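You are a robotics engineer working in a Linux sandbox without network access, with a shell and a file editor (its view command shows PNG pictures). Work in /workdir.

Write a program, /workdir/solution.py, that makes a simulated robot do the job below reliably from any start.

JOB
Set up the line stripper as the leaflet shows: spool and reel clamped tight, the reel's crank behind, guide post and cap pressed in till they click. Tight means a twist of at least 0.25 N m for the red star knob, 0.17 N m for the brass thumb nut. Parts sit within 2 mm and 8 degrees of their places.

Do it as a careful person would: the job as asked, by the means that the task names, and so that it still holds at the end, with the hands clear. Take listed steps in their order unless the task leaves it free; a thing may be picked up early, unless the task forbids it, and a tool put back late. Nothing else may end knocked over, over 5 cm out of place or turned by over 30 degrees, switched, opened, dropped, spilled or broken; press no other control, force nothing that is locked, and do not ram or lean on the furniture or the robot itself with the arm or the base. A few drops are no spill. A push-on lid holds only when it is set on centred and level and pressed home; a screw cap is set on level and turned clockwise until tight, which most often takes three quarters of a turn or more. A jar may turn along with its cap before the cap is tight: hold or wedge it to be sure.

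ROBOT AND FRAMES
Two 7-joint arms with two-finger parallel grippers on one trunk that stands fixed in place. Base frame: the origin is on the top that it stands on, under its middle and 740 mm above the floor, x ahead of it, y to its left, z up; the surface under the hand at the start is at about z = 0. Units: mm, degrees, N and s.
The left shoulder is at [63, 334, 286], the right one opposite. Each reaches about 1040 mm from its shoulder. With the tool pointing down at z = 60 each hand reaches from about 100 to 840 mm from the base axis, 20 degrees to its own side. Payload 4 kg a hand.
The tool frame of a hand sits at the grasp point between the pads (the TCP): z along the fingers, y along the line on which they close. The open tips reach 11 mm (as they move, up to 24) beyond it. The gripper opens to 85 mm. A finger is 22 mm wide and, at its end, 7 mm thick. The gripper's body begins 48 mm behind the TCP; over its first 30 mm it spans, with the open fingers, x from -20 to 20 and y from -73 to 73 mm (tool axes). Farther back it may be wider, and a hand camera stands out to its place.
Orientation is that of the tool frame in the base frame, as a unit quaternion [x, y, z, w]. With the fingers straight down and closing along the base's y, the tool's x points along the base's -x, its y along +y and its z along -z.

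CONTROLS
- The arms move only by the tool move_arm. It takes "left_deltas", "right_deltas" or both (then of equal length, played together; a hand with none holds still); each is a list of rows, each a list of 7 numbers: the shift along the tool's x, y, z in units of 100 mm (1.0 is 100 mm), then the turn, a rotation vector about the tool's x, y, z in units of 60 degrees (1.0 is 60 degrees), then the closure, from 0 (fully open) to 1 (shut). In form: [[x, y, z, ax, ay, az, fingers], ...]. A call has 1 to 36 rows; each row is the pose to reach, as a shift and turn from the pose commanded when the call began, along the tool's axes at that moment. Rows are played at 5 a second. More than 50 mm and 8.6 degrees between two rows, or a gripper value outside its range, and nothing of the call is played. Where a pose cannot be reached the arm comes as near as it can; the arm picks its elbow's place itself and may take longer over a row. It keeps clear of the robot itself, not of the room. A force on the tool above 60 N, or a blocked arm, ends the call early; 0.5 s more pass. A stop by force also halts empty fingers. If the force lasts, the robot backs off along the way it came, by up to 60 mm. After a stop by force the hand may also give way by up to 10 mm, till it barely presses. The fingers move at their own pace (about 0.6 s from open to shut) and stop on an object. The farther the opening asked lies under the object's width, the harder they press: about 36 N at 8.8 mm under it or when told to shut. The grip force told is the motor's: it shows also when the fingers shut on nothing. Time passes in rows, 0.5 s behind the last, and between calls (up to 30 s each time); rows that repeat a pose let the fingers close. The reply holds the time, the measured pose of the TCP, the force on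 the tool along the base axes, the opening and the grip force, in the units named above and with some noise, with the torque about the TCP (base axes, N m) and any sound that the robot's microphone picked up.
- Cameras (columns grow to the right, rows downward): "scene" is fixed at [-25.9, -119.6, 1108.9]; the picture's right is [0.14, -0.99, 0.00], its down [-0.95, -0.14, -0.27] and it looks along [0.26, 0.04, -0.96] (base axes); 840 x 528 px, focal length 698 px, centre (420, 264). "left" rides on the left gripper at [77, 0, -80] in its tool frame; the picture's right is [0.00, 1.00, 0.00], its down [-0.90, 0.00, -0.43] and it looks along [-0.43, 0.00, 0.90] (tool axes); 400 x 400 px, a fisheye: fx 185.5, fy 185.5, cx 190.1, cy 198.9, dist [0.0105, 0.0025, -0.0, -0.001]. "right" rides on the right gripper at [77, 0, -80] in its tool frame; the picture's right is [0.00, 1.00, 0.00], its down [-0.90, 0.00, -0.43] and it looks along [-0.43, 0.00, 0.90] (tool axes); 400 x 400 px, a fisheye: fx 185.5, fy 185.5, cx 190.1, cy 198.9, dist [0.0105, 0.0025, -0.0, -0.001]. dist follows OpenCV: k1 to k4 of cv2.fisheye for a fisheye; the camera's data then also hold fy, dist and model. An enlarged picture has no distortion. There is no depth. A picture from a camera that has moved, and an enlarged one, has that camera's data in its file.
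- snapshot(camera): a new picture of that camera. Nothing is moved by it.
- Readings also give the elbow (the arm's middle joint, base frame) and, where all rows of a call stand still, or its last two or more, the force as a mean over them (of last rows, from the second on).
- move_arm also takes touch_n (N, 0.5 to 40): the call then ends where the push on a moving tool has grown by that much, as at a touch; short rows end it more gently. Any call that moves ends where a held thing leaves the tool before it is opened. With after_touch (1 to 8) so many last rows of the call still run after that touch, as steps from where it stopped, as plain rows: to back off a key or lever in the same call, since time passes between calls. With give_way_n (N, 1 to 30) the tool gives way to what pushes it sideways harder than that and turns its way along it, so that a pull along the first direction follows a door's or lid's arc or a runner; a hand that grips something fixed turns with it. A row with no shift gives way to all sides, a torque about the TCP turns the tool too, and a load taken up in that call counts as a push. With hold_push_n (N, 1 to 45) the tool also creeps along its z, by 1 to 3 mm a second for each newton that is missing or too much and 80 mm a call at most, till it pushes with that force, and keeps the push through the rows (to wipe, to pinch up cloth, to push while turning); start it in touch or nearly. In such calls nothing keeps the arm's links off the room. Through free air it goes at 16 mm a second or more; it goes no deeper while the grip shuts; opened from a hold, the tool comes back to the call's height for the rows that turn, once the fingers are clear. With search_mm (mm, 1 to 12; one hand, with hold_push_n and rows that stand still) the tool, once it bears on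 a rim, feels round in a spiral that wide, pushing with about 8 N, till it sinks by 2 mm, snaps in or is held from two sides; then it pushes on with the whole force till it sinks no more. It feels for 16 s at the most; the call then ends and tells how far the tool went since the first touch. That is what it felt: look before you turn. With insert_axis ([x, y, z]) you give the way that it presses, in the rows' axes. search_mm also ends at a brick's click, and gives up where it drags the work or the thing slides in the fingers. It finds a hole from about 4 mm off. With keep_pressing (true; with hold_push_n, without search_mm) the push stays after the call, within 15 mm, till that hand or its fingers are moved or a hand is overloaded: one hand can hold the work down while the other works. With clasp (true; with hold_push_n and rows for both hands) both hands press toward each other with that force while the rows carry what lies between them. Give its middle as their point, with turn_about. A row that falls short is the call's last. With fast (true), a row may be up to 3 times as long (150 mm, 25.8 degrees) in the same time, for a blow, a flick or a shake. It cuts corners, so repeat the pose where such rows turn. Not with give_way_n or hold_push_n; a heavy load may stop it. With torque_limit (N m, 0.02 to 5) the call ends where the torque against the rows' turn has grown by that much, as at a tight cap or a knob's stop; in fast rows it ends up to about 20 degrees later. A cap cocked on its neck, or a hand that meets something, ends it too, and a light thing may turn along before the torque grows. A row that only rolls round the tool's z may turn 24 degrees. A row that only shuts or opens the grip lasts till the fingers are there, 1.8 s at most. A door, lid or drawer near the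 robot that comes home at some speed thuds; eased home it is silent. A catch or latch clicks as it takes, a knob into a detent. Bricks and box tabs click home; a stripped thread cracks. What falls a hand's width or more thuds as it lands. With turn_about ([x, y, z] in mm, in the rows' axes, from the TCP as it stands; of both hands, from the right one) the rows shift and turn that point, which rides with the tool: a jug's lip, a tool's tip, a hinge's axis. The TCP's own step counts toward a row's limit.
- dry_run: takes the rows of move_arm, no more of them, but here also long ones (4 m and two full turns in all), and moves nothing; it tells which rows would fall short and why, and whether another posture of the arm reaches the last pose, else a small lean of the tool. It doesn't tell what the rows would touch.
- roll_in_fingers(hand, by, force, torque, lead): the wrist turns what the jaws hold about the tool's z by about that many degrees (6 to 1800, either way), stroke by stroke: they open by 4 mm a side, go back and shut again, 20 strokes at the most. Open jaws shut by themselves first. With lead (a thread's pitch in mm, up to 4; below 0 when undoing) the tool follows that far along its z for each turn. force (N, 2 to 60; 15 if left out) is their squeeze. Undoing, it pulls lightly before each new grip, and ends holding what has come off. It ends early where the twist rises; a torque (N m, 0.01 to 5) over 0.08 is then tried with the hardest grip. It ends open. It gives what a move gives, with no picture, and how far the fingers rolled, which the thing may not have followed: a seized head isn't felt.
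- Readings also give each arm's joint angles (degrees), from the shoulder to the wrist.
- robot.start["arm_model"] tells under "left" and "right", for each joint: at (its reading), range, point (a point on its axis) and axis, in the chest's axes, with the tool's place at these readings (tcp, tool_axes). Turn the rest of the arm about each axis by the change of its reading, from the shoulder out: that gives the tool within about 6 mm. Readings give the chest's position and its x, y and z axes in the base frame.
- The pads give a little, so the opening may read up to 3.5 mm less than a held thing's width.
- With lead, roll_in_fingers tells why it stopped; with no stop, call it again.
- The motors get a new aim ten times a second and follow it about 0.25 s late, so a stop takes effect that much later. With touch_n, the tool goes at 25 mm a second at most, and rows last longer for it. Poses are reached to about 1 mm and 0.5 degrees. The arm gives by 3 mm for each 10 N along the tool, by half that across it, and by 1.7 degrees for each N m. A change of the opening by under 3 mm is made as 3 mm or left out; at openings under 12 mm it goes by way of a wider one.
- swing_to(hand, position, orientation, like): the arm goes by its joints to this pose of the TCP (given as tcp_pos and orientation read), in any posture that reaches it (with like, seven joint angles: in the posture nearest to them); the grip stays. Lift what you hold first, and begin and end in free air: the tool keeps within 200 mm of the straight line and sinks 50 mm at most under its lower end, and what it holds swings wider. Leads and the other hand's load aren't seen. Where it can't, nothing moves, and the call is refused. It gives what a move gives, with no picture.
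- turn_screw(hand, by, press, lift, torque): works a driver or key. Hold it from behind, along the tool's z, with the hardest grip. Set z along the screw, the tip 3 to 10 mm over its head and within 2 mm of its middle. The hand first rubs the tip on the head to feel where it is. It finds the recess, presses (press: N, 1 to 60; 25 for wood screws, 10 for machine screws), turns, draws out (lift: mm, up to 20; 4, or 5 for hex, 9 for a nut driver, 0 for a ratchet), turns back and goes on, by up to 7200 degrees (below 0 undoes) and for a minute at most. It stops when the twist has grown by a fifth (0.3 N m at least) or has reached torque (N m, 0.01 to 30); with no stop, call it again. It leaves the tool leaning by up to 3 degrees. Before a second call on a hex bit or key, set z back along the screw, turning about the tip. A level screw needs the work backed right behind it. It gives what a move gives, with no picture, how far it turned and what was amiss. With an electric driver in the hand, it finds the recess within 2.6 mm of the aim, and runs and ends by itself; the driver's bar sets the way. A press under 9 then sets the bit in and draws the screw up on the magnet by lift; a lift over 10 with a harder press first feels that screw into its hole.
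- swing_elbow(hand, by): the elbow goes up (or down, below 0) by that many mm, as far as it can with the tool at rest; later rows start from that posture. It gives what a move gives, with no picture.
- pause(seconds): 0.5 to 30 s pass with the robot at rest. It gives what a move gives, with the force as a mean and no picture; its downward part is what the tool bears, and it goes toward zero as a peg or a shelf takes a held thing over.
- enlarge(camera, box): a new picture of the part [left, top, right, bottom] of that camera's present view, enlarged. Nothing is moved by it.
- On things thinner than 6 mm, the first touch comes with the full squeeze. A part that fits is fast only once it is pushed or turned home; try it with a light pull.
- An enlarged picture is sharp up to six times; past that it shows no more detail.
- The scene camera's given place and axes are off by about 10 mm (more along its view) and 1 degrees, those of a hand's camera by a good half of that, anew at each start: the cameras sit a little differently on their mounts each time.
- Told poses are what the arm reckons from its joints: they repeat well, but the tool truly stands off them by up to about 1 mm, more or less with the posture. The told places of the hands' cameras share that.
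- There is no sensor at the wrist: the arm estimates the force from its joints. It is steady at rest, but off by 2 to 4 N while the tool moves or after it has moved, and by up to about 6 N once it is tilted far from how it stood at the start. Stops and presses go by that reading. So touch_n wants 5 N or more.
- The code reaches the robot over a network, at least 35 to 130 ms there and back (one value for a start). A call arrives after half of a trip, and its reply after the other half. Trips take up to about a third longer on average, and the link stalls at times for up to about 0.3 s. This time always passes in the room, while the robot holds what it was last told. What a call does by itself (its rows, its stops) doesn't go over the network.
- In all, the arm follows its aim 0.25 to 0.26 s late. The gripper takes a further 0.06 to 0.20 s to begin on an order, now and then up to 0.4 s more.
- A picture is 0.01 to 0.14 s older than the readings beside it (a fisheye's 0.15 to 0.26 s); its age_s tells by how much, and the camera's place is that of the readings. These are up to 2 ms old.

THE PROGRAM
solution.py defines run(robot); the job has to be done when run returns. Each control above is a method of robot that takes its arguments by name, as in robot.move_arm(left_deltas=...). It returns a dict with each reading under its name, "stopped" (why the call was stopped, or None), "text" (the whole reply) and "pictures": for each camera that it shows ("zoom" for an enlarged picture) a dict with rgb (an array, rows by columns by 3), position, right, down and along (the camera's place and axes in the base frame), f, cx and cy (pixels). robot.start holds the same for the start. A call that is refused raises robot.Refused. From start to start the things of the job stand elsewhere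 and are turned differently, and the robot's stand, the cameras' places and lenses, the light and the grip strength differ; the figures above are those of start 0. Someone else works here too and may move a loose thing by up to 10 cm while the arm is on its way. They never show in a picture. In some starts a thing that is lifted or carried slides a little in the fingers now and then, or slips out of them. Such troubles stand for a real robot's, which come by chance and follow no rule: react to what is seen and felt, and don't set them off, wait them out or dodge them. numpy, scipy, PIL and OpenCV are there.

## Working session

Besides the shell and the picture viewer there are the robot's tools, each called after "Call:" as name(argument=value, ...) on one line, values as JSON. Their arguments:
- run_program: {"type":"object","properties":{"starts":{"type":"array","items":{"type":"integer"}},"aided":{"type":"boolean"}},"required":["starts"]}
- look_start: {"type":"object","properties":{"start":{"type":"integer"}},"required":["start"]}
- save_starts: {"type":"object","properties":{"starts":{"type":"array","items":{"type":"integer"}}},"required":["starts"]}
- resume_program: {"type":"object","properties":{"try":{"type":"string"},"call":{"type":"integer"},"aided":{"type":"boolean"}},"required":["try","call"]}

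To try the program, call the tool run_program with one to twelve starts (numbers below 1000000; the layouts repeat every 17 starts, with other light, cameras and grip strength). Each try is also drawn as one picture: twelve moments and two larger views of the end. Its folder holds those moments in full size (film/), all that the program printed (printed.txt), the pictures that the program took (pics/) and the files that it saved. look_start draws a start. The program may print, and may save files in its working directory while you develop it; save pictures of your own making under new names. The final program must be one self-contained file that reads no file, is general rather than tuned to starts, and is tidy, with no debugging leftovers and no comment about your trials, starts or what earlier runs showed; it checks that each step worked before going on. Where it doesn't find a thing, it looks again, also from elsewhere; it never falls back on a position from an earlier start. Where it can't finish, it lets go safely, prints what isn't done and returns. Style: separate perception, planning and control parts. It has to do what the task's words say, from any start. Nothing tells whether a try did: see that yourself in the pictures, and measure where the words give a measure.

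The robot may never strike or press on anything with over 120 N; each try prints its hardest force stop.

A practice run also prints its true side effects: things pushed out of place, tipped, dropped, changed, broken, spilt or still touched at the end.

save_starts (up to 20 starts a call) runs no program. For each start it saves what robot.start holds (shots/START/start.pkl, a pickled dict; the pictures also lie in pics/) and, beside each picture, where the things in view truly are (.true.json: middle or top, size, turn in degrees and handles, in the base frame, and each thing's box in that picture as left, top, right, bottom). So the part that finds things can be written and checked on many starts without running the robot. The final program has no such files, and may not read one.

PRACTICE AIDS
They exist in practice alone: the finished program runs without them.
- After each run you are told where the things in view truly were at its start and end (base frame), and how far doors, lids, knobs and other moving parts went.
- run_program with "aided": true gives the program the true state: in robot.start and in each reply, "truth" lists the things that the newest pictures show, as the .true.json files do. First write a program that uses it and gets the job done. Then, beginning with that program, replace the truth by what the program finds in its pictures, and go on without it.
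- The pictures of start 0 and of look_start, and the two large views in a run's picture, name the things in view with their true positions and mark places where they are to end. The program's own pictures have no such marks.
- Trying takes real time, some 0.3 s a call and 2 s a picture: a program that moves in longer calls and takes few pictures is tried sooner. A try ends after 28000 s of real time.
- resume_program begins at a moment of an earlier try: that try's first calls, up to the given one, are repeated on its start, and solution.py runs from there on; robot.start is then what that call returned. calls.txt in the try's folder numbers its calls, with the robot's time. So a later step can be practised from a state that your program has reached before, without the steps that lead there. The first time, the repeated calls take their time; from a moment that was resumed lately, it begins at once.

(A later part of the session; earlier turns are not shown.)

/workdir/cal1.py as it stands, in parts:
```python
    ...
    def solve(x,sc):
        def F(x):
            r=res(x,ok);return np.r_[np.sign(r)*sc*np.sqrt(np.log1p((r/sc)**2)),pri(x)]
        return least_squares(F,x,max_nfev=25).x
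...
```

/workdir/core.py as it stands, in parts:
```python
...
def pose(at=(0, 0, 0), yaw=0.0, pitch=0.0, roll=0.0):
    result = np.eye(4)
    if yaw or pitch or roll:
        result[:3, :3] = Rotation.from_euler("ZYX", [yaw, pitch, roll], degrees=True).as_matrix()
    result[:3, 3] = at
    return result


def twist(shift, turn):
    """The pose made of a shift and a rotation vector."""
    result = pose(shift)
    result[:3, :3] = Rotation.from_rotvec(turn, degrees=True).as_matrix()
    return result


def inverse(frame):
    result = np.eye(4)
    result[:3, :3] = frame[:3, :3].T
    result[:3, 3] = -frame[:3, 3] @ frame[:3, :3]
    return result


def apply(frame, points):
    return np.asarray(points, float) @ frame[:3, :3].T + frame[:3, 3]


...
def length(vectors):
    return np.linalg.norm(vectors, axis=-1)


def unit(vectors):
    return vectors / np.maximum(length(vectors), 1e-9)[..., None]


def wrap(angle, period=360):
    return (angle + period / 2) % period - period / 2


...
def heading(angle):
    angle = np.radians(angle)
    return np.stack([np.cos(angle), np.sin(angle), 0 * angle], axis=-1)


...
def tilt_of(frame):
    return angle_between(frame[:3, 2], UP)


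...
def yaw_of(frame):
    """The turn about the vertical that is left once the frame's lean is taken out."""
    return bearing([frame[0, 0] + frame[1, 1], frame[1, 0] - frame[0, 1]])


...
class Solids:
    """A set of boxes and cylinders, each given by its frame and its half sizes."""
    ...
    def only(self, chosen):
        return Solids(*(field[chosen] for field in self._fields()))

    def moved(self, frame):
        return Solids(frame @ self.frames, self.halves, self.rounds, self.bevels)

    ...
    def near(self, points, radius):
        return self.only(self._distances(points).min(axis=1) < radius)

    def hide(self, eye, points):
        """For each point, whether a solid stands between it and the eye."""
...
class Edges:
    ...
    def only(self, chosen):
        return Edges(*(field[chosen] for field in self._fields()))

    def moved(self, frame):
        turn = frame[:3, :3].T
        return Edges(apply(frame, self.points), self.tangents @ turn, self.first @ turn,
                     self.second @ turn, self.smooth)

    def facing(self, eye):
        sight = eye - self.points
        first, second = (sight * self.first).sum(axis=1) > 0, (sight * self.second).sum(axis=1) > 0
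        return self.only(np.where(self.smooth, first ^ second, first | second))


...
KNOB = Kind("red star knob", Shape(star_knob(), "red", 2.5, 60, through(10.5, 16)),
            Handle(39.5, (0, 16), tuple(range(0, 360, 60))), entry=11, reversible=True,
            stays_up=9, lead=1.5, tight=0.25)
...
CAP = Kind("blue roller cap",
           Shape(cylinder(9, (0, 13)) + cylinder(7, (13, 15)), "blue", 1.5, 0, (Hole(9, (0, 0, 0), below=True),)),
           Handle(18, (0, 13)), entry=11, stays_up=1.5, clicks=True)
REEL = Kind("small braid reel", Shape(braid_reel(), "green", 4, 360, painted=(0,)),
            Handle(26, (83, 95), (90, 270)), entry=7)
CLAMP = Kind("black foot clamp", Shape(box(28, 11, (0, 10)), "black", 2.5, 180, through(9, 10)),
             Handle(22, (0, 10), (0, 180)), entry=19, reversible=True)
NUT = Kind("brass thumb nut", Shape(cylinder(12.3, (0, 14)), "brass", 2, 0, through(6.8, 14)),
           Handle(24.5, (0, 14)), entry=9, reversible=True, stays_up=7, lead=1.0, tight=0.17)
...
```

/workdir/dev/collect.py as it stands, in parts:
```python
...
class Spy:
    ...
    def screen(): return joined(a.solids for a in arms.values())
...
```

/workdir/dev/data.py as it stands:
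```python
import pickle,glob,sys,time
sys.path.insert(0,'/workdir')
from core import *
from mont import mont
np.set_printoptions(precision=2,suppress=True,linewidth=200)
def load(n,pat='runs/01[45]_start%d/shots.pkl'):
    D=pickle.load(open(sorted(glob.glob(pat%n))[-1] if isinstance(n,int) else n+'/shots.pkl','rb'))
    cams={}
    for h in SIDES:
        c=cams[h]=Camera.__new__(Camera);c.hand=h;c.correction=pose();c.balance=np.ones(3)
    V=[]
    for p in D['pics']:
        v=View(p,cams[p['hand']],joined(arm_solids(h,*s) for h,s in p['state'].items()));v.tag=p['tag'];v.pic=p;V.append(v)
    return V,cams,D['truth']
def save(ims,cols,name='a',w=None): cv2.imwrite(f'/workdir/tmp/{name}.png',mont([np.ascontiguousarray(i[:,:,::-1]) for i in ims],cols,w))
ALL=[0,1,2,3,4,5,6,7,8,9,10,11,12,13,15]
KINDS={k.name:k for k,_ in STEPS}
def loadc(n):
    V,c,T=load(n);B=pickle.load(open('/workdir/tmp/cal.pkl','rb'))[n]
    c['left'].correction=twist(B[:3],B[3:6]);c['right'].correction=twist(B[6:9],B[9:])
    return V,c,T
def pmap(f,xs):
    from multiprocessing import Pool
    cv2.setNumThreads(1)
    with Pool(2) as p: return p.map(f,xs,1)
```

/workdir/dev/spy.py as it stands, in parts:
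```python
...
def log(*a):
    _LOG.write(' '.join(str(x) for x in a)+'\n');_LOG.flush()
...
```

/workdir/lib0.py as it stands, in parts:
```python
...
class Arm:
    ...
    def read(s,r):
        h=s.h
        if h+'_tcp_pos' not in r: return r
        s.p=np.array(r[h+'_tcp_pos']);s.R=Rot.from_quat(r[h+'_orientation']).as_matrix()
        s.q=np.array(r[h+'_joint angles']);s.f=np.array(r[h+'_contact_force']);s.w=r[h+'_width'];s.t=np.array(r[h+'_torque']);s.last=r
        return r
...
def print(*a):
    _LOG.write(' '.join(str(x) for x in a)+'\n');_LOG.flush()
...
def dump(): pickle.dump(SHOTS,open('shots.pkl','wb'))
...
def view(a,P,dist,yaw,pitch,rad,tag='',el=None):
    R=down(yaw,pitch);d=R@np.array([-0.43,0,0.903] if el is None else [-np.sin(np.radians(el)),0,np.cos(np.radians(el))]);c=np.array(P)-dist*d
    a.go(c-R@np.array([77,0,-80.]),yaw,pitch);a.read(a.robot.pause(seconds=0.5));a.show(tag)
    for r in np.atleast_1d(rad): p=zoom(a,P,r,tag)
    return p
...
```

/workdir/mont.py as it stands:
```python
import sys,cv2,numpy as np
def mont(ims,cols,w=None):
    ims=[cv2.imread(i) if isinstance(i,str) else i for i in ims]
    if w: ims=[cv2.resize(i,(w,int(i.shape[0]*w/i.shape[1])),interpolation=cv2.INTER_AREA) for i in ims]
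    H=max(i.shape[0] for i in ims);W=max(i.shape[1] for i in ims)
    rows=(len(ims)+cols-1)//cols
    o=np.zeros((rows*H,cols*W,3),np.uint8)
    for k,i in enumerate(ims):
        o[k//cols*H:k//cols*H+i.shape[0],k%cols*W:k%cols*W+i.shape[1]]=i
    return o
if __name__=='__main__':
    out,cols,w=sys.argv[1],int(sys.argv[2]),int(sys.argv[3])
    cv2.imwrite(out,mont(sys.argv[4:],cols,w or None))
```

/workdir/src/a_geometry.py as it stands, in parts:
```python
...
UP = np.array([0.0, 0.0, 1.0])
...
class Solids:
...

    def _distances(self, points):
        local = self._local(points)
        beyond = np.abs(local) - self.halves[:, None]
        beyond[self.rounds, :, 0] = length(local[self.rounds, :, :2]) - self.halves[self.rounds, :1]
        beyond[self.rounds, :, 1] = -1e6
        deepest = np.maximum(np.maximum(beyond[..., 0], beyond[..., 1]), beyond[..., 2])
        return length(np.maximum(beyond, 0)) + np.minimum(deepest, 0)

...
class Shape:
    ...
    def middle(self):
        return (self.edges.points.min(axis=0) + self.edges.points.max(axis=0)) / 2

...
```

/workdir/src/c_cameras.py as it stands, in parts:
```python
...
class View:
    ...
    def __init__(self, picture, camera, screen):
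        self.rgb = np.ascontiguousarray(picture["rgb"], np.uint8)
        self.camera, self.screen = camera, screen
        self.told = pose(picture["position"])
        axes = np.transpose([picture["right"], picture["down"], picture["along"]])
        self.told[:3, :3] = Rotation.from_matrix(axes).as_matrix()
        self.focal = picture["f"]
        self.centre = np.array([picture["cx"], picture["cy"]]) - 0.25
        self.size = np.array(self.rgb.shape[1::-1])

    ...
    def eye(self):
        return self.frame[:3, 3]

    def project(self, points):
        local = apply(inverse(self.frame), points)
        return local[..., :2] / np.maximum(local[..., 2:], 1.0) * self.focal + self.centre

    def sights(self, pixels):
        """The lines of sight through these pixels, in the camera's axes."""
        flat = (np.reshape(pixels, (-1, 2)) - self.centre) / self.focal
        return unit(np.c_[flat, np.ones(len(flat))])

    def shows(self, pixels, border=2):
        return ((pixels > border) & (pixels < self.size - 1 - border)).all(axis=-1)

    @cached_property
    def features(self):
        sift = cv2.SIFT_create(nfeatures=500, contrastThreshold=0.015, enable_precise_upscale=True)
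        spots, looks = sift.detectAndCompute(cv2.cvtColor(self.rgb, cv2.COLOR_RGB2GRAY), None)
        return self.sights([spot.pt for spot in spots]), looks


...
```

View /workdir/tmp/a.png

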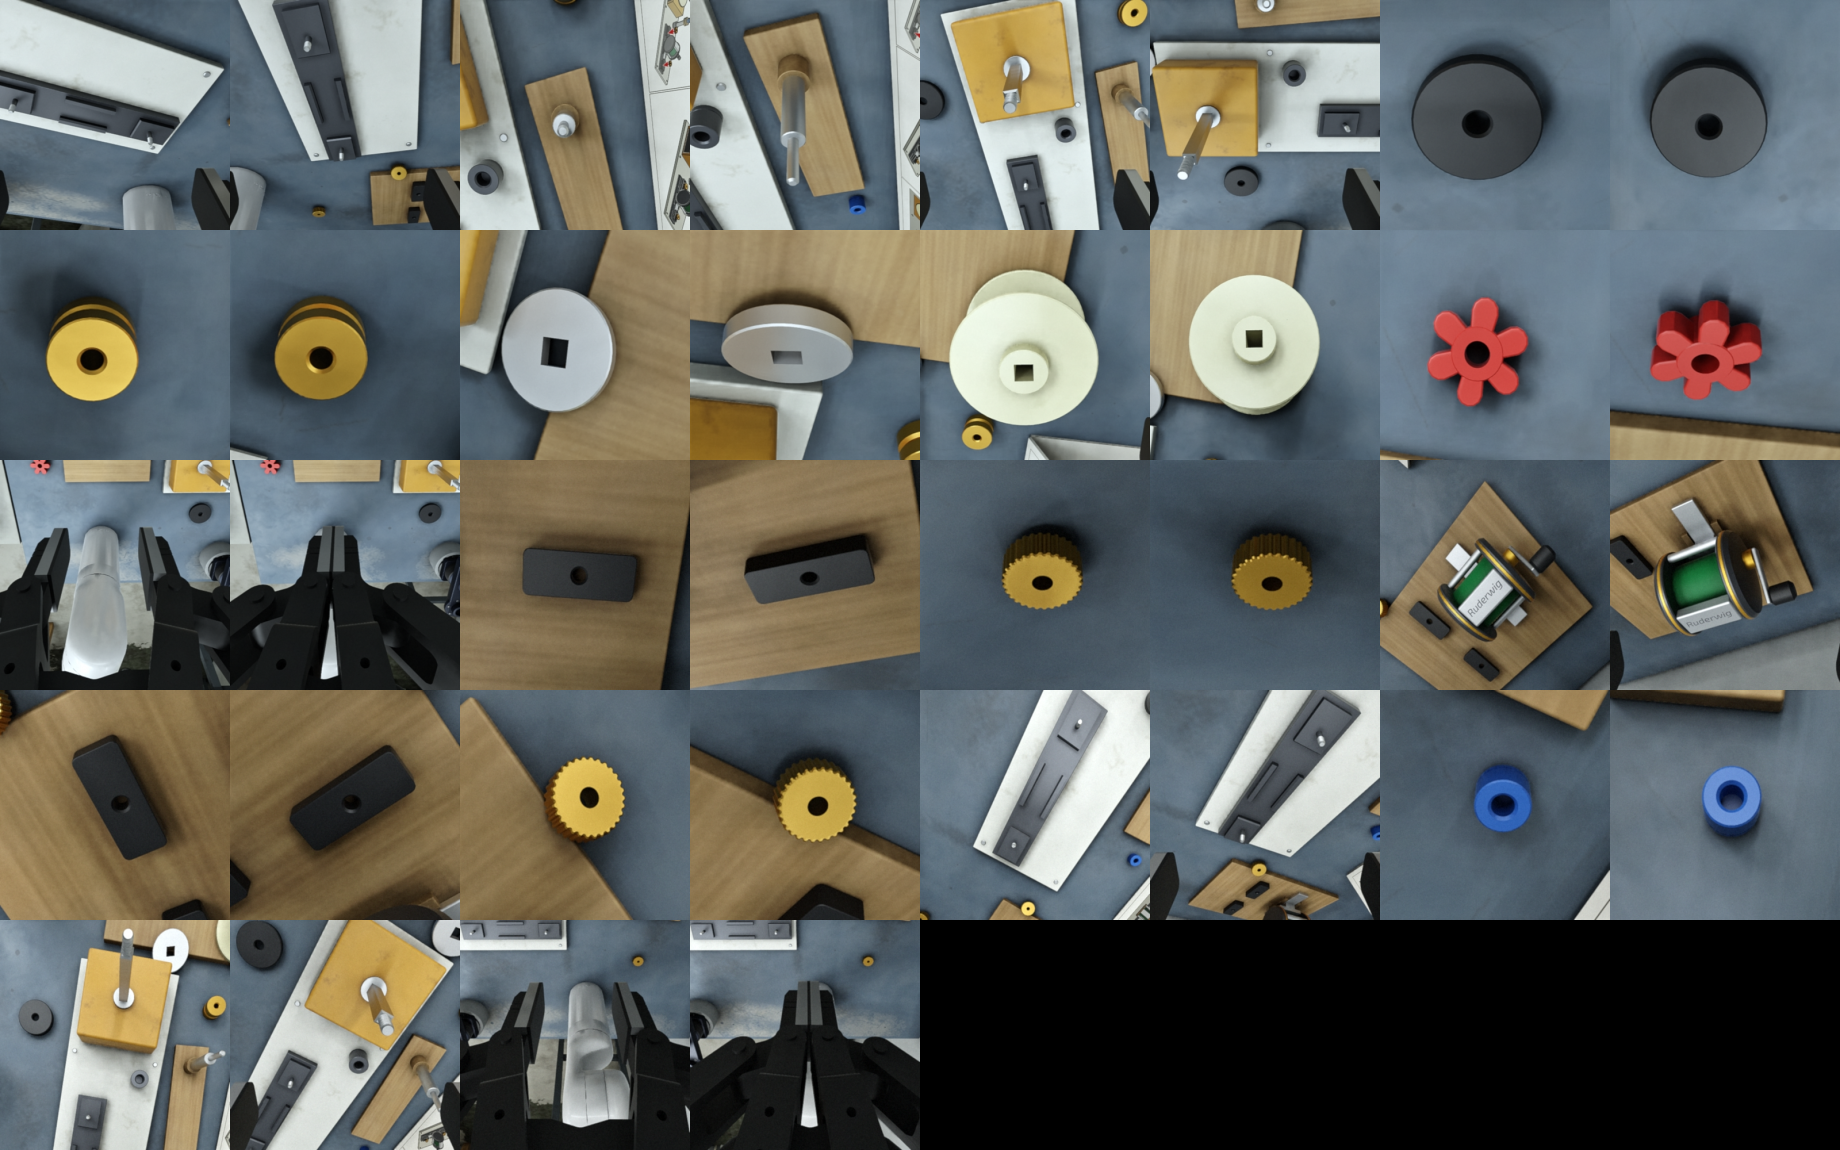

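```bash
cd /workdir && python3 - <<'EOF'
s=open('src/c_cameras.py').read()
s=s.replace('''    @cached_property
    def features(self):''','''    def scale(self, point):
        """Pixels for each millimetre at that point."""
        return self.focal / max(apply(inverse(self.frame), point)[2], 1.0)

    def screens_before(self, point, radius, screens):
        return (screens + self.screen).near(np.linspace(point, self.eye, 14), radius + 20)

    def visible(self, samples, screens):
        samples = samples.facing(self.eye)
        samples = samples.only(self.shows(self.project(samples.points)))
        return samples.only(~screens.hide(self.eye, samples.points))

    @cached_property
    def shades(self):
        """The picture on a scale on which edges count alike in light and shadow."""
        return cv2.GaussianBlur(np.log(self.rgb + np.float32(24)), (0, 0), 0.6 + self.focal / 2500)

    @cached_property
    def features(self):''')
open('src/c_cameras.py','w').write(s)
EOF
cat > src/d_finding.py <<'EOF'

# ======================================================================================
# Perception: fitting shapes to pictures
# ======================================================================================


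def sample(image, pixels):
    pixels = np.ascontiguousarray(pixels, np.float32)
    return cv2.remap(image, pixels, None, cv2.INTER_LINEAR, borderMode=cv2.BORDER_REPLICATE)


def outline(view, edges):
    """Where the edges lie in the picture, and which way is across them."""
    pixels = view.project(edges.points)
    along = unit(view.project(edges.points + 0.1 * edges.tangents) - pixels)
    return pixels, along[:, ::-1] * (-1, 1)


def edge_evidence(view, edges, pivot, reach):
    """For each edge sample: the places across it, in mm, of the three clearest edges within the reach;
    how clear they are; and how far the sample moves for each shift and turn about the pivot."""
    pixels, across = outline(view, edges)
    scale = view.scale(pivot)
    count = int(reach * scale) + 4
    steps = np.arange(-count, count + 1)
    lines = pixels[:, None] + steps[:, None] * across[:, None]
    sideways = across[:, None, ::-1] * (1, -1) * max(1.0, 0.4 * scale)
    profiles = sum(sample(view.shades, lines + shift * sideways) for shift in (-1, 0, 1)) / 3
    slope = length(np.gradient(profiles, axis=1))
    before, here, after = slope[:, :-2], slope[:, 1:-1], slope[:, 2:]
    peaks = np.where((here > before) & (here >= after), here, 0)
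    places = steps[1:-1] + np.clip((after - before) / (4 * here - 2 * before - 2 * after + 1e-9), -0.5, 0.5)
    clearest = np.argsort(-peaks, axis=1)[:, :3]
    places, peaks = (np.take_along_axis(values, clearest, axis=1) for values in (places, peaks))
    moves = np.stack([((view.project(edges.points + axis) - pixels) * across).sum(axis=1) for axis in np.eye(3)], 1)
    turns = np.radians(np.cross(edges.points - pivot, moves))
    return (places / scale, peaks ** 2 / (peaks ** 2 + 0.05 ** 2), np.c_[moves, turns] / scale,
            np.full(len(pixels), np.hypot(0.3, 0.5 / scale)))


@dataclass
class Fit:
    frame: np.ndarray
    score: float = 0.0          # the share of the shape's edges that the pictures bear out


def fit(shape, frame, views, screens, slack, doubt=(30, 30, 30, 20, 20, 20), axes=np.eye(3)):
    """Moves a shape by about the slack at most, until its edges lie on those of the pictures.

    The doubt tells how far it may be expected to shift along and turn about the given axes.
    """
    to_axes = np.kron(np.eye(2), axes.T)
    stiffness = to_axes.T @ np.diag(8.0 / np.square(doubt)) @ to_axes
    screens = [view.screens_before(apply(frame, shape.middle), shape.radius, screens) for view in views]
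    total = np.zeros(6)
    for width in slack * np.array([0.6, 0.3, 0.12, 0, 0]):
        pivot, solids, edges = apply(frame, shape.middle), shape.solids.moved(frame), shape.edges.moved(frame)
        seen = [(view, view.visible(edges, solids + others)) for view, others in zip(views, screens)]
        evidence = [edge_evidence(view, part, pivot, 2 * width + 0.6) for view, part in seen if len(part.points) > 8]
        if not evidence:
            return Fit(frame)
        places, clearness, motion, noise = (np.concatenate(field) for field in zip(*evidence))
        step = np.zeros(6)
        for share in (1, 1, 0.8, 0.65, 0.5):
            blur = np.hypot(share * width, noise)
            votes = clearness * np.exp(-0.5 * ((places - (motion @ step)[:, None]) / blur[:, None]) ** 2)
            support = votes.sum(axis=1)
            aims = (votes * places).sum(axis=1) / (support + 1e-9)
            weighted = motion.T * support / (support + 0.4) / blur ** 2
            step = np.linalg.solve(weighted @ motion + stiffness, weighted @ aims - stiffness @ total)
        total += step
        frame = twist(pivot + step[:3], step[3:]) @ pose(-pivot) @ frame
    return Fit(frame, float(votes.max(axis=1).mean()))
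EOF
cat >> dev/data.py <<'EOF'
def draw(v,things,screens=Solids(),z=2,crop=None):
    im=cv2.resize(v.rgb,None,fx=z,fy=z,interpolation=cv2.INTER_CUBIC)
    for shape,frame in things:
        e=v.visible(shape.edges.moved(frame),shape.solids.moved(frame)+screens+v.screen)
        for p in v.project(e.points): cv2.circle(im,tuple(int(x) for x in ((p+.5)*z-.5)*16),14,(255,0,255),-1,cv2.LINE_AA,4)
    if crop:
        shape,frame=things[0];m=apply(frame,shape.middle);c=v.project(m)*z;r=shape.radius*v.scale(m)*z*1.25
        im=cv2.resize(cv2.getRectSubPix(im,(int(2*r),int(2*r)),tuple(map(float,c))),(crop,crop),interpolation=cv2.INTER_AREA)
    return im
def true_frames(t):
    s=KINDS[t['name']].shape
    if t['tilt']<2: return [pose(t['centre'],t['yaw'])@pose(-s.middle)]
    return [twist(t['centre'],heading(a)*t['tilt'])@pose(yaw=t['yaw'])@pose(-s.middle) for a in range(0,360,30)]
EOF
cat > tmp/t2.py <<'EOF'
from dev.data import *
def job(n):
    V,c,T=loadc(n);out=[]
    for t in T:
        if t['name'] not in KINDS: continue
        s=KINDS[t['name']].shape
        I=[i for i,v in enumerate(V) if v.tag==t['name'] and length(v.pic['aim']-t['centre'])<5]
        if not I: continue
        f=max((fit(s,F,[V[i] for i in I],Solids(),3) for F in true_frames(t)),key=lambda f:f.score)
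        out.append((n,t,I,f.frame,f.score))
    return out
if __name__=='__main__':
    R=sum(pmap(job,ALL),[]);pickle.dump(R,open('tmp/fits.pkl','wb'))
    for name,k in KINDS.items():
        E=np.array([[*(apply(F,k.shape.middle)-t['centre']),tilt_of(F)-t['tilt'],wrap(yaw_of(F)-t['yaw'],k.shape.period or 1e-9),sc] for n,t,I,F,sc in R if t['name']==name])
        print(name,len(E),'med',np.median(E,0),'sd',E.std(0),'min',E[:,-1].min().round(2))
    ims=[]
    for m in (5,):
        V,c,T=loadc(m)
        for n,t,I,F,sc in R:
            if n==m: ims+=[draw(V[i],[(KINDS[t['name']].shape,F)],crop=300) for i in I]
    save(ims,6)
EOF
time ./py tmp/t2.py
```

```text
silver drive plate 15 med [ 0. 0. 0. 0.27 -0.03 0.69] sd [0.76 0.48 0.73 0.83 0.44 0.29] min 0.0
cream take-up spool 15 med [0. 0. 0.73 0.25 0. 0.57] sd [0.58 0.32 0.59 0.37 1.49 0.26] min 0.0
black clamp disc 15 med [ 0. -0.19 -0.16 0.21 0. 0.8 ] sd [0.31 0.38 0.64 1.03 0. 0.37] min 0.0
red star knob 15 med [ 0. 0. -0.16 0.39 0. 0.6 ] sd [0.5 0.68 0.88 0.96 0.82 0.27] min 0.0
steel guide post 15 med [ 0. 0.21 -1.12 0.56 0. 0.57] sd [0.77 0.68 1.13 1.23 0. 0.24] min 0.0
brass guide roller 15 med [ 0. -0.05 -0.47 0.65 -0. 0.56] sd [0.46 0.81 0.91 0.69 0. 0.23] min 0.0
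blue roller cap 15 med [ 0. 0. -1.03 0.41 -0. 0.67] sd [0.69 0.5 0.82 3.09 0. 0.28] min 0.0
small braid reel 15 med [ 0. -0.02 -0.92 0.81 -0.31 0.34] sd [0.5 0.73 1.05 0.66 0.7 0.13] min 0.0
black foot clamp 30 med [ 0.08 0. -0.33 1. -0. 0.68] sd [0.5 0.48 0.73 1.27 0.39 0.23] min 0.0
brass thumb nut 29 med [ 0.14 0. -0.32 1.08 0. 0.64] sd [0.52 0.61 0.7 1.1 0. 0.22] min 0.0
real	0m8.309s
user	0m12.997s
sys	0m0.647s
```

View /workdir/tmp/a.png

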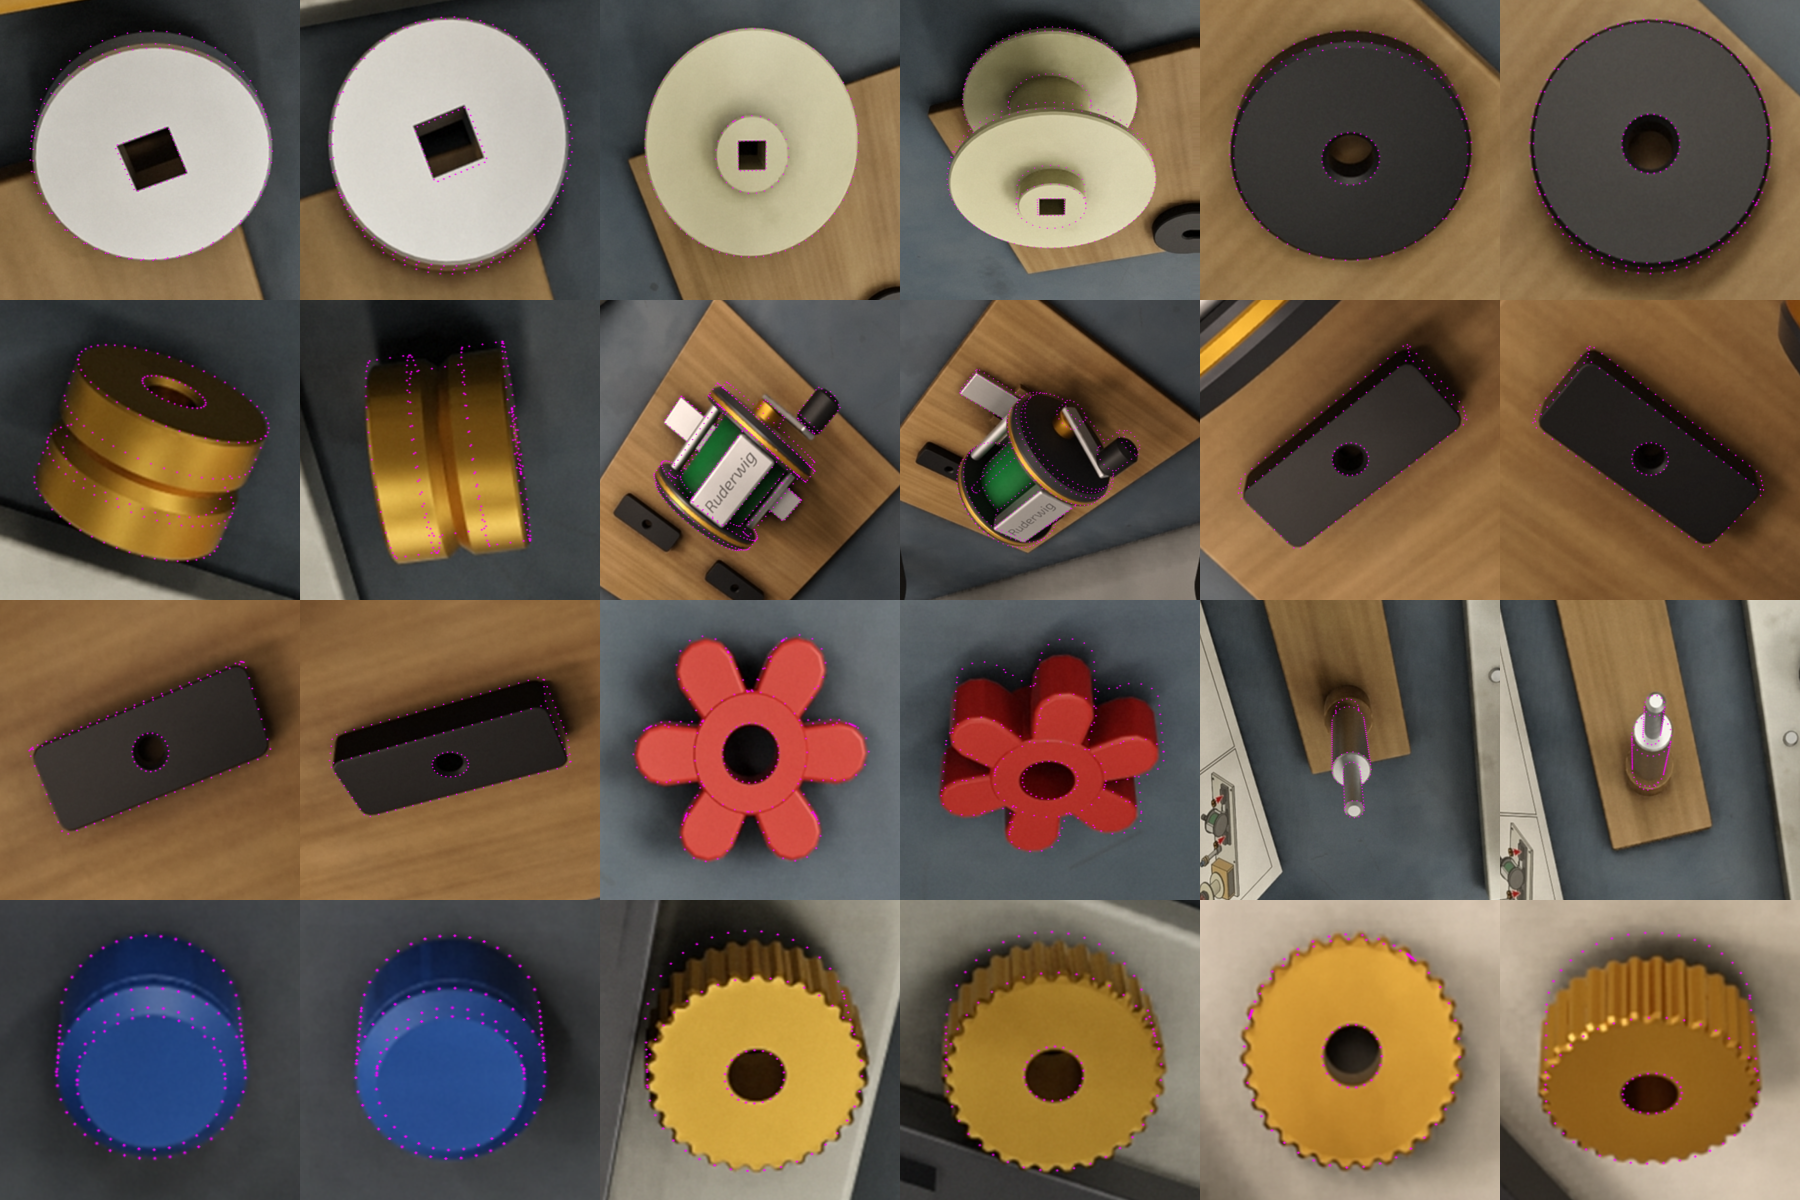

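```bash
cd /workdir && python3 - <<'EOF'
s=open('src/c_cameras.py').read()
s=s.replace('''        self.camera, self.screen = camera, screen
        self.told = pose(picture["position"])
''','''        self.camera = camera
        self.screen = screen.only(screen.distances(picture["position"])[:, 0] > 15)
        self.told = pose(picture["position"])
''')
open('src/c_cameras.py','w').write(s)
s=open('src/a_geometry.py').read().replace('_distances','distances')
open('src/a_geometry.py','w').write(s)
EOF
./py tmp/t2.py
cat > tmp/t3.py <<'EOF'
from dev.data import *
R=pickle.load(open('tmp/fits.pkl','rb'))
names=[k for k in KINDS if k not in (REEL.name,CLAMP.name)]
def job(n):
    V,c,T=loadc(n);M={}
    for m,t,I,F,sc in R:
        if m!=n or t['name'] not in names: continue
        s=KINDS[t['name']].shape;H=s.middle[2]*2;Rr=np.abs(s.edges.points[:,0]).max();st=(max(H,Rr)+6)/140
        r,z=np.meshgrid(np.arange(0,Rr+3,st),np.arange(H+3,-3,-st));acc=0
        for i in I:
            v=V[i];gx=cv2.Sobel(v.shades,-1,1,0)/8;gy=cv2.Sobel(v.shades,-1,0,1)/8
            for a in np.arange(0,360,5.):
                P=apply(F,r[...,None]*heading(a)+z[...,None]*UP);p=v.project(P);d=unit(v.project(P+F[:3,:3]@heading(a+90)*.1)-p)
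                X,Y=sample(gx,p),sample(gy,p);g=((X*d[...,1:]-Y*d[...,:1])**2).sum(-1);h=((X*d[...,:1]+Y*d[...,1:])**2).sum(-1)
                acc=acc+np.sqrt(np.maximum(g-8*h,0))
        M[t['name']]=M.get(t['name'],0)+acc
    return M
if __name__=='__main__':
    Ms=pmap(job,ALL);ims=[]
    for nm in names:
        A=sum(M[nm] for M in Ms if nm in M);s=KINDS[nm].shape;H=s.middle[2]*2;Rr=np.abs(s.edges.points[:,0]).max();st=(max(H,Rr)+6)/140
        mx=cv2.dilate(A,np.ones((5,5)));pk=np.argwhere((A==mx)&(A>.15*A.max()))
        print(nm,[(round(float(j*st),1),round(float(H+3-i*st),1),round(float(A[i,j]/A.max()),2)) for i,j in sorted(pk,key=lambda p:-A[p[0],p[1]])[:7]])
        im=cv2.resize((255*(A/A.max())**.6).astype('u1'),None,fx=2,fy=2);ims.append(np.dstack([im]*3))
    cv2.imwrite('tmp/a.png',np.hstack([np.pad(i,((0,284-len(i)),(0,4),(0,0))) for i in ims]))
    ims=[]
    for n,t,I,F,sc in R:
        if t['tilt']>12 and t['name'] in(NUT.name,KNOB.name) : V,c,T=loadc(n);ims+=[draw(V[i],[(KINDS[t['name']].shape,F)],crop=280) for i in I]
    save(ims[:6],6,'b')
EOF
time ./py tmp/t3.py; python3 mont.py tmp/c.png 1 0 tmp/a.png tmp/b.png
```

```text
silver drive plate 15 med [-0.04 0.13 -0.09 0.47 -0.07 0.72] sd [0.78 0.5 0.76 0.79 0.45 0.1 ] min 0.5
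cream take-up spool 15 med [ 0.02 -0.12 0.83 0.25 0.15 0.58] sd [0.62 0.39 0.55 0.33 1.79 0.07] min 0.42
black clamp disc 15 med [-0.05 -0.24 -0.32 0.5 0. 0.81] sd [0.32 0.36 0.62 0.98 0. 0.08] min 0.66
red star knob 15 med [ 0.04 -0.07 -0.21 0.59 -0.1 0.62] sd [0.54 0.72 0.89 0.9 0.85 0.05] min 0.48
steel guide post 15 med [-0.13 0.21 -1.35 0.56 0. 0.58] sd [0.78 0.75 0.98 1.21 0. 0.06] min 0.48
brass guide roller 15 med [ 0.17 -0.14 -0.47 1.04 -0. 0.59] sd [0.48 0.9 0.97 1.3 0. 0.08] min 0.34
blue roller cap 15 med [ 0.03 -0.23 -1.03 0.59 -0. 0.68] sd [0.74 0.52 1.04 3.04 0. 0.07] min 0.52
small braid reel 15 med [-0.05 -0.05 -0.93 0.81 -0.38 0.35] sd [0.51 0.76 1.29 0.6 0.71 0.03] min 0.32
black foot clamp 30 med [ 0.15 -0.04 -0.42 1.43 -0.05 0.68] sd [0.51 0.51 0.77 1.16 0.52 0.04] min 0.6
brass thumb nut 29 med [ 0.22 0.03 -0.39 1.46 0. 0.65] sd [0.55 0.62 0.7 1.04 0. 0.05] min 0.52
silver drive plate [(27.9, 9.1, 1.0), (27.2, 10.3, 0.93), (6.3, 10.1, 0.76), (28.2, 1.1, 0.42), (6.1, 4.3, 0.23), (6.1, 1.1, 0.22), (4.1, 5.0, 0.15)]
cream take-up spool [(52.2, 67.6, 1.0), (6.1, 78.7, 0.77), (52.2, 3.1, 0.49), (16.6, 78.7, 0.38), (6.1, 68.9, 0.33), (0.0, 73.8, 0.19), (17.2, 70.7, 0.19)]
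black clamp disc [(6.6, 10.1, 1.0), (27.9, 8.9, 0.93), (27.0, 10.1, 0.8), (5.3, 8.6, 0.65), (28.4, 1.8, 0.46), (6.3, -1.1, 0.17)]
red star knob [(5.2, 16.2, 1.0), (5.0, 6.4, 0.21)]
steel guide post [(7.9, 72.3, 1.0), (2.4, 105.6, 0.51), (3.2, 73.1, 0.27), (4.0, 81.0, 0.17), (3.2, 62.8, 0.17), (4.0, 91.3, 0.16), (4.0, 88.2, 0.16)]
brass guide roller [(3.9, 18.9, 1.0), (14.9, 19.8, 0.65), (5.0, 20.2, 0.62), (14.9, 11.9, 0.26), (15.0, 8.1, 0.25), (15.2, 13.7, 0.24), (14.9, -0.0, 0.23)]
blue roller cap [(9.0, 13.1, 1.0), (7.0, 15.0, 0.72), (9.0, 0.0, 0.48), (7.3, 8.8, 0.31), (7.2, 10.9, 0.27), (3.8, 0.8, 0.22), (11.1, 6.3, 0.21)]
brass thumb nut [(3.3, 14.1, 1.0), (3.0, 8.1, 0.16)]
real	0m29.552s
user	0m56.004s
sys	0m0.688s
```

View /workdir/tmp/c.png

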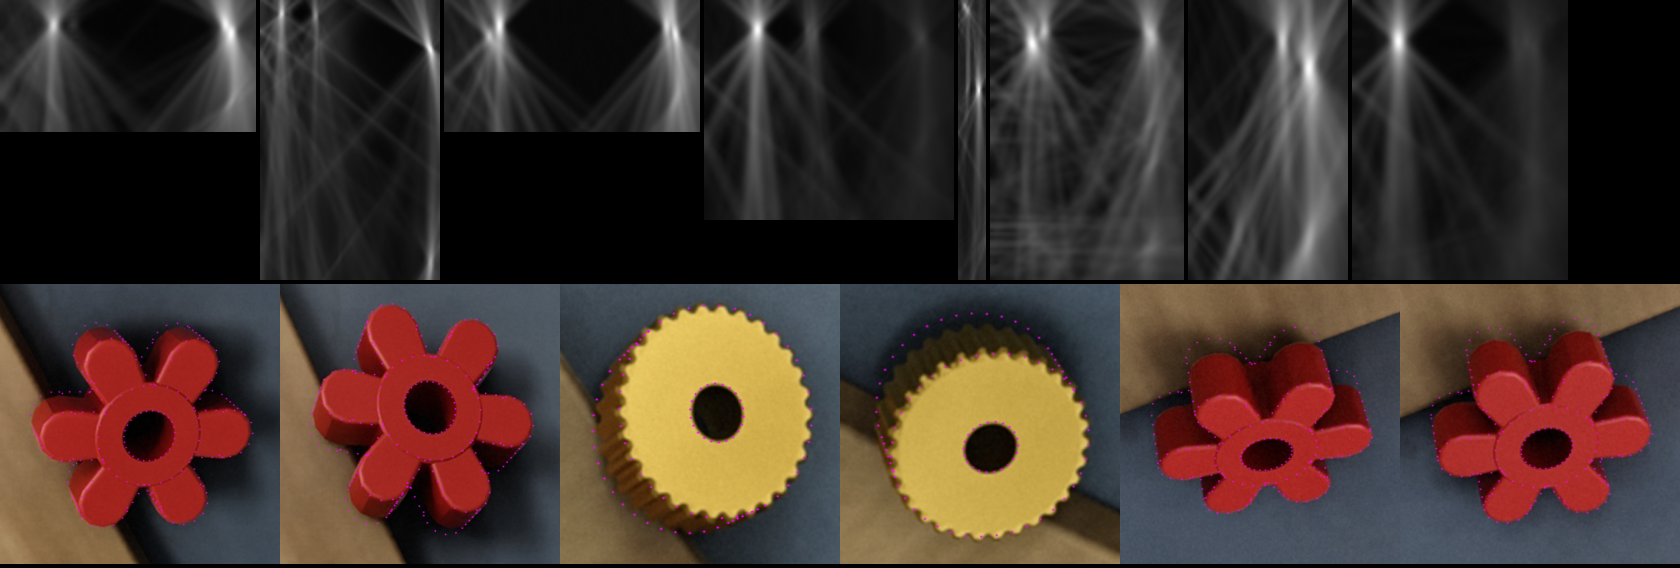

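```bash
cd /workdir && cat > tmp/t3.py <<'EOF'
from dev.data import *
R=pickle.load(open('tmp/fits.pkl','rb'));ims=[]
for n,t,I,F,sc in R:
    if (n==8 and t['tilt']>40) : V,c,T=loadc(n);ims+=[draw(V[i],[(KINDS[t['name']].shape,F)],crop=260) for i in I]
    if (n==3 and t['name']==CAP.name) : V,c,T=loadc(n);ims+=[draw(V[i],[(KINDS[t['name']].shape,F)],crop=260) for i in I]
for r in sorted(glob.glob('runs/00[6-9]*/shots.pkl')+glob.glob('runs/01[0-3]*/shots.pkl')):
    S=pickle.load(open(r,'rb'));print(r,[(i,s['tag'],round(s['w'])) for i,s in enumerate(S)])
    for s in S:
        if s['tag']=='over' and (abs(s['w']-39.6)<1 or abs(s['w']-24.4)<.5): ims.append(cv2.resize(s['rgb'],(260,260)))
save(ims[:12],6)
EOF
./py tmp/t3.py | cut -c1-400
```

```text
runs/006_start2/shots.pkl [(0, 'held', 56), (1, 'over', 56), (2, 'held', 56), (3, 'held', 13), (4, 'over', 0), (5, 'held', 0), (6, 'over', 56), (7, 'held', 56), (8, 'over', 40), (9, 'held', 40), (10, 'held', 58)]
runs/007_start2/shots.pkl [(0, 'held', 34), (1, 'held', 34), (2, 'held', 10)]
runs/008_start2/shots.pkl [(0, 'over', 0), (1, 'held', 0), (2, 'over', 56), (3, 'over', 41), (4, 'held', 40)]
runs/009_start2/shots.pkl [(0, 'held', 0), (1, 'held', 0), (2, 'held', 0), (3, 'held', 0), (4, 'held', 0)]
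runs/010_start2/shots.pkl [(0, 'over', 34), (1, 'held', 34), (2, 'over', 56), (3, 'over', 40)]
runs/011_start2/shots.pkl [(0, 'held', 16), (1, 'over', 16)]
runs/012_start2/shots.pkl [(0, 'held', 7), (1, 'over', 7), (2, 'over', 30), (3, 'over', 18), (4, 'held', 26), (5, 'over', 26), (6, 'held', 26), (7, 'over', 0), (8, 'over', 24)]
runs/013_start2/shots.pkl [(0, 'over', 0), (1, 'over', 24), (2, 'held', 38)]
```

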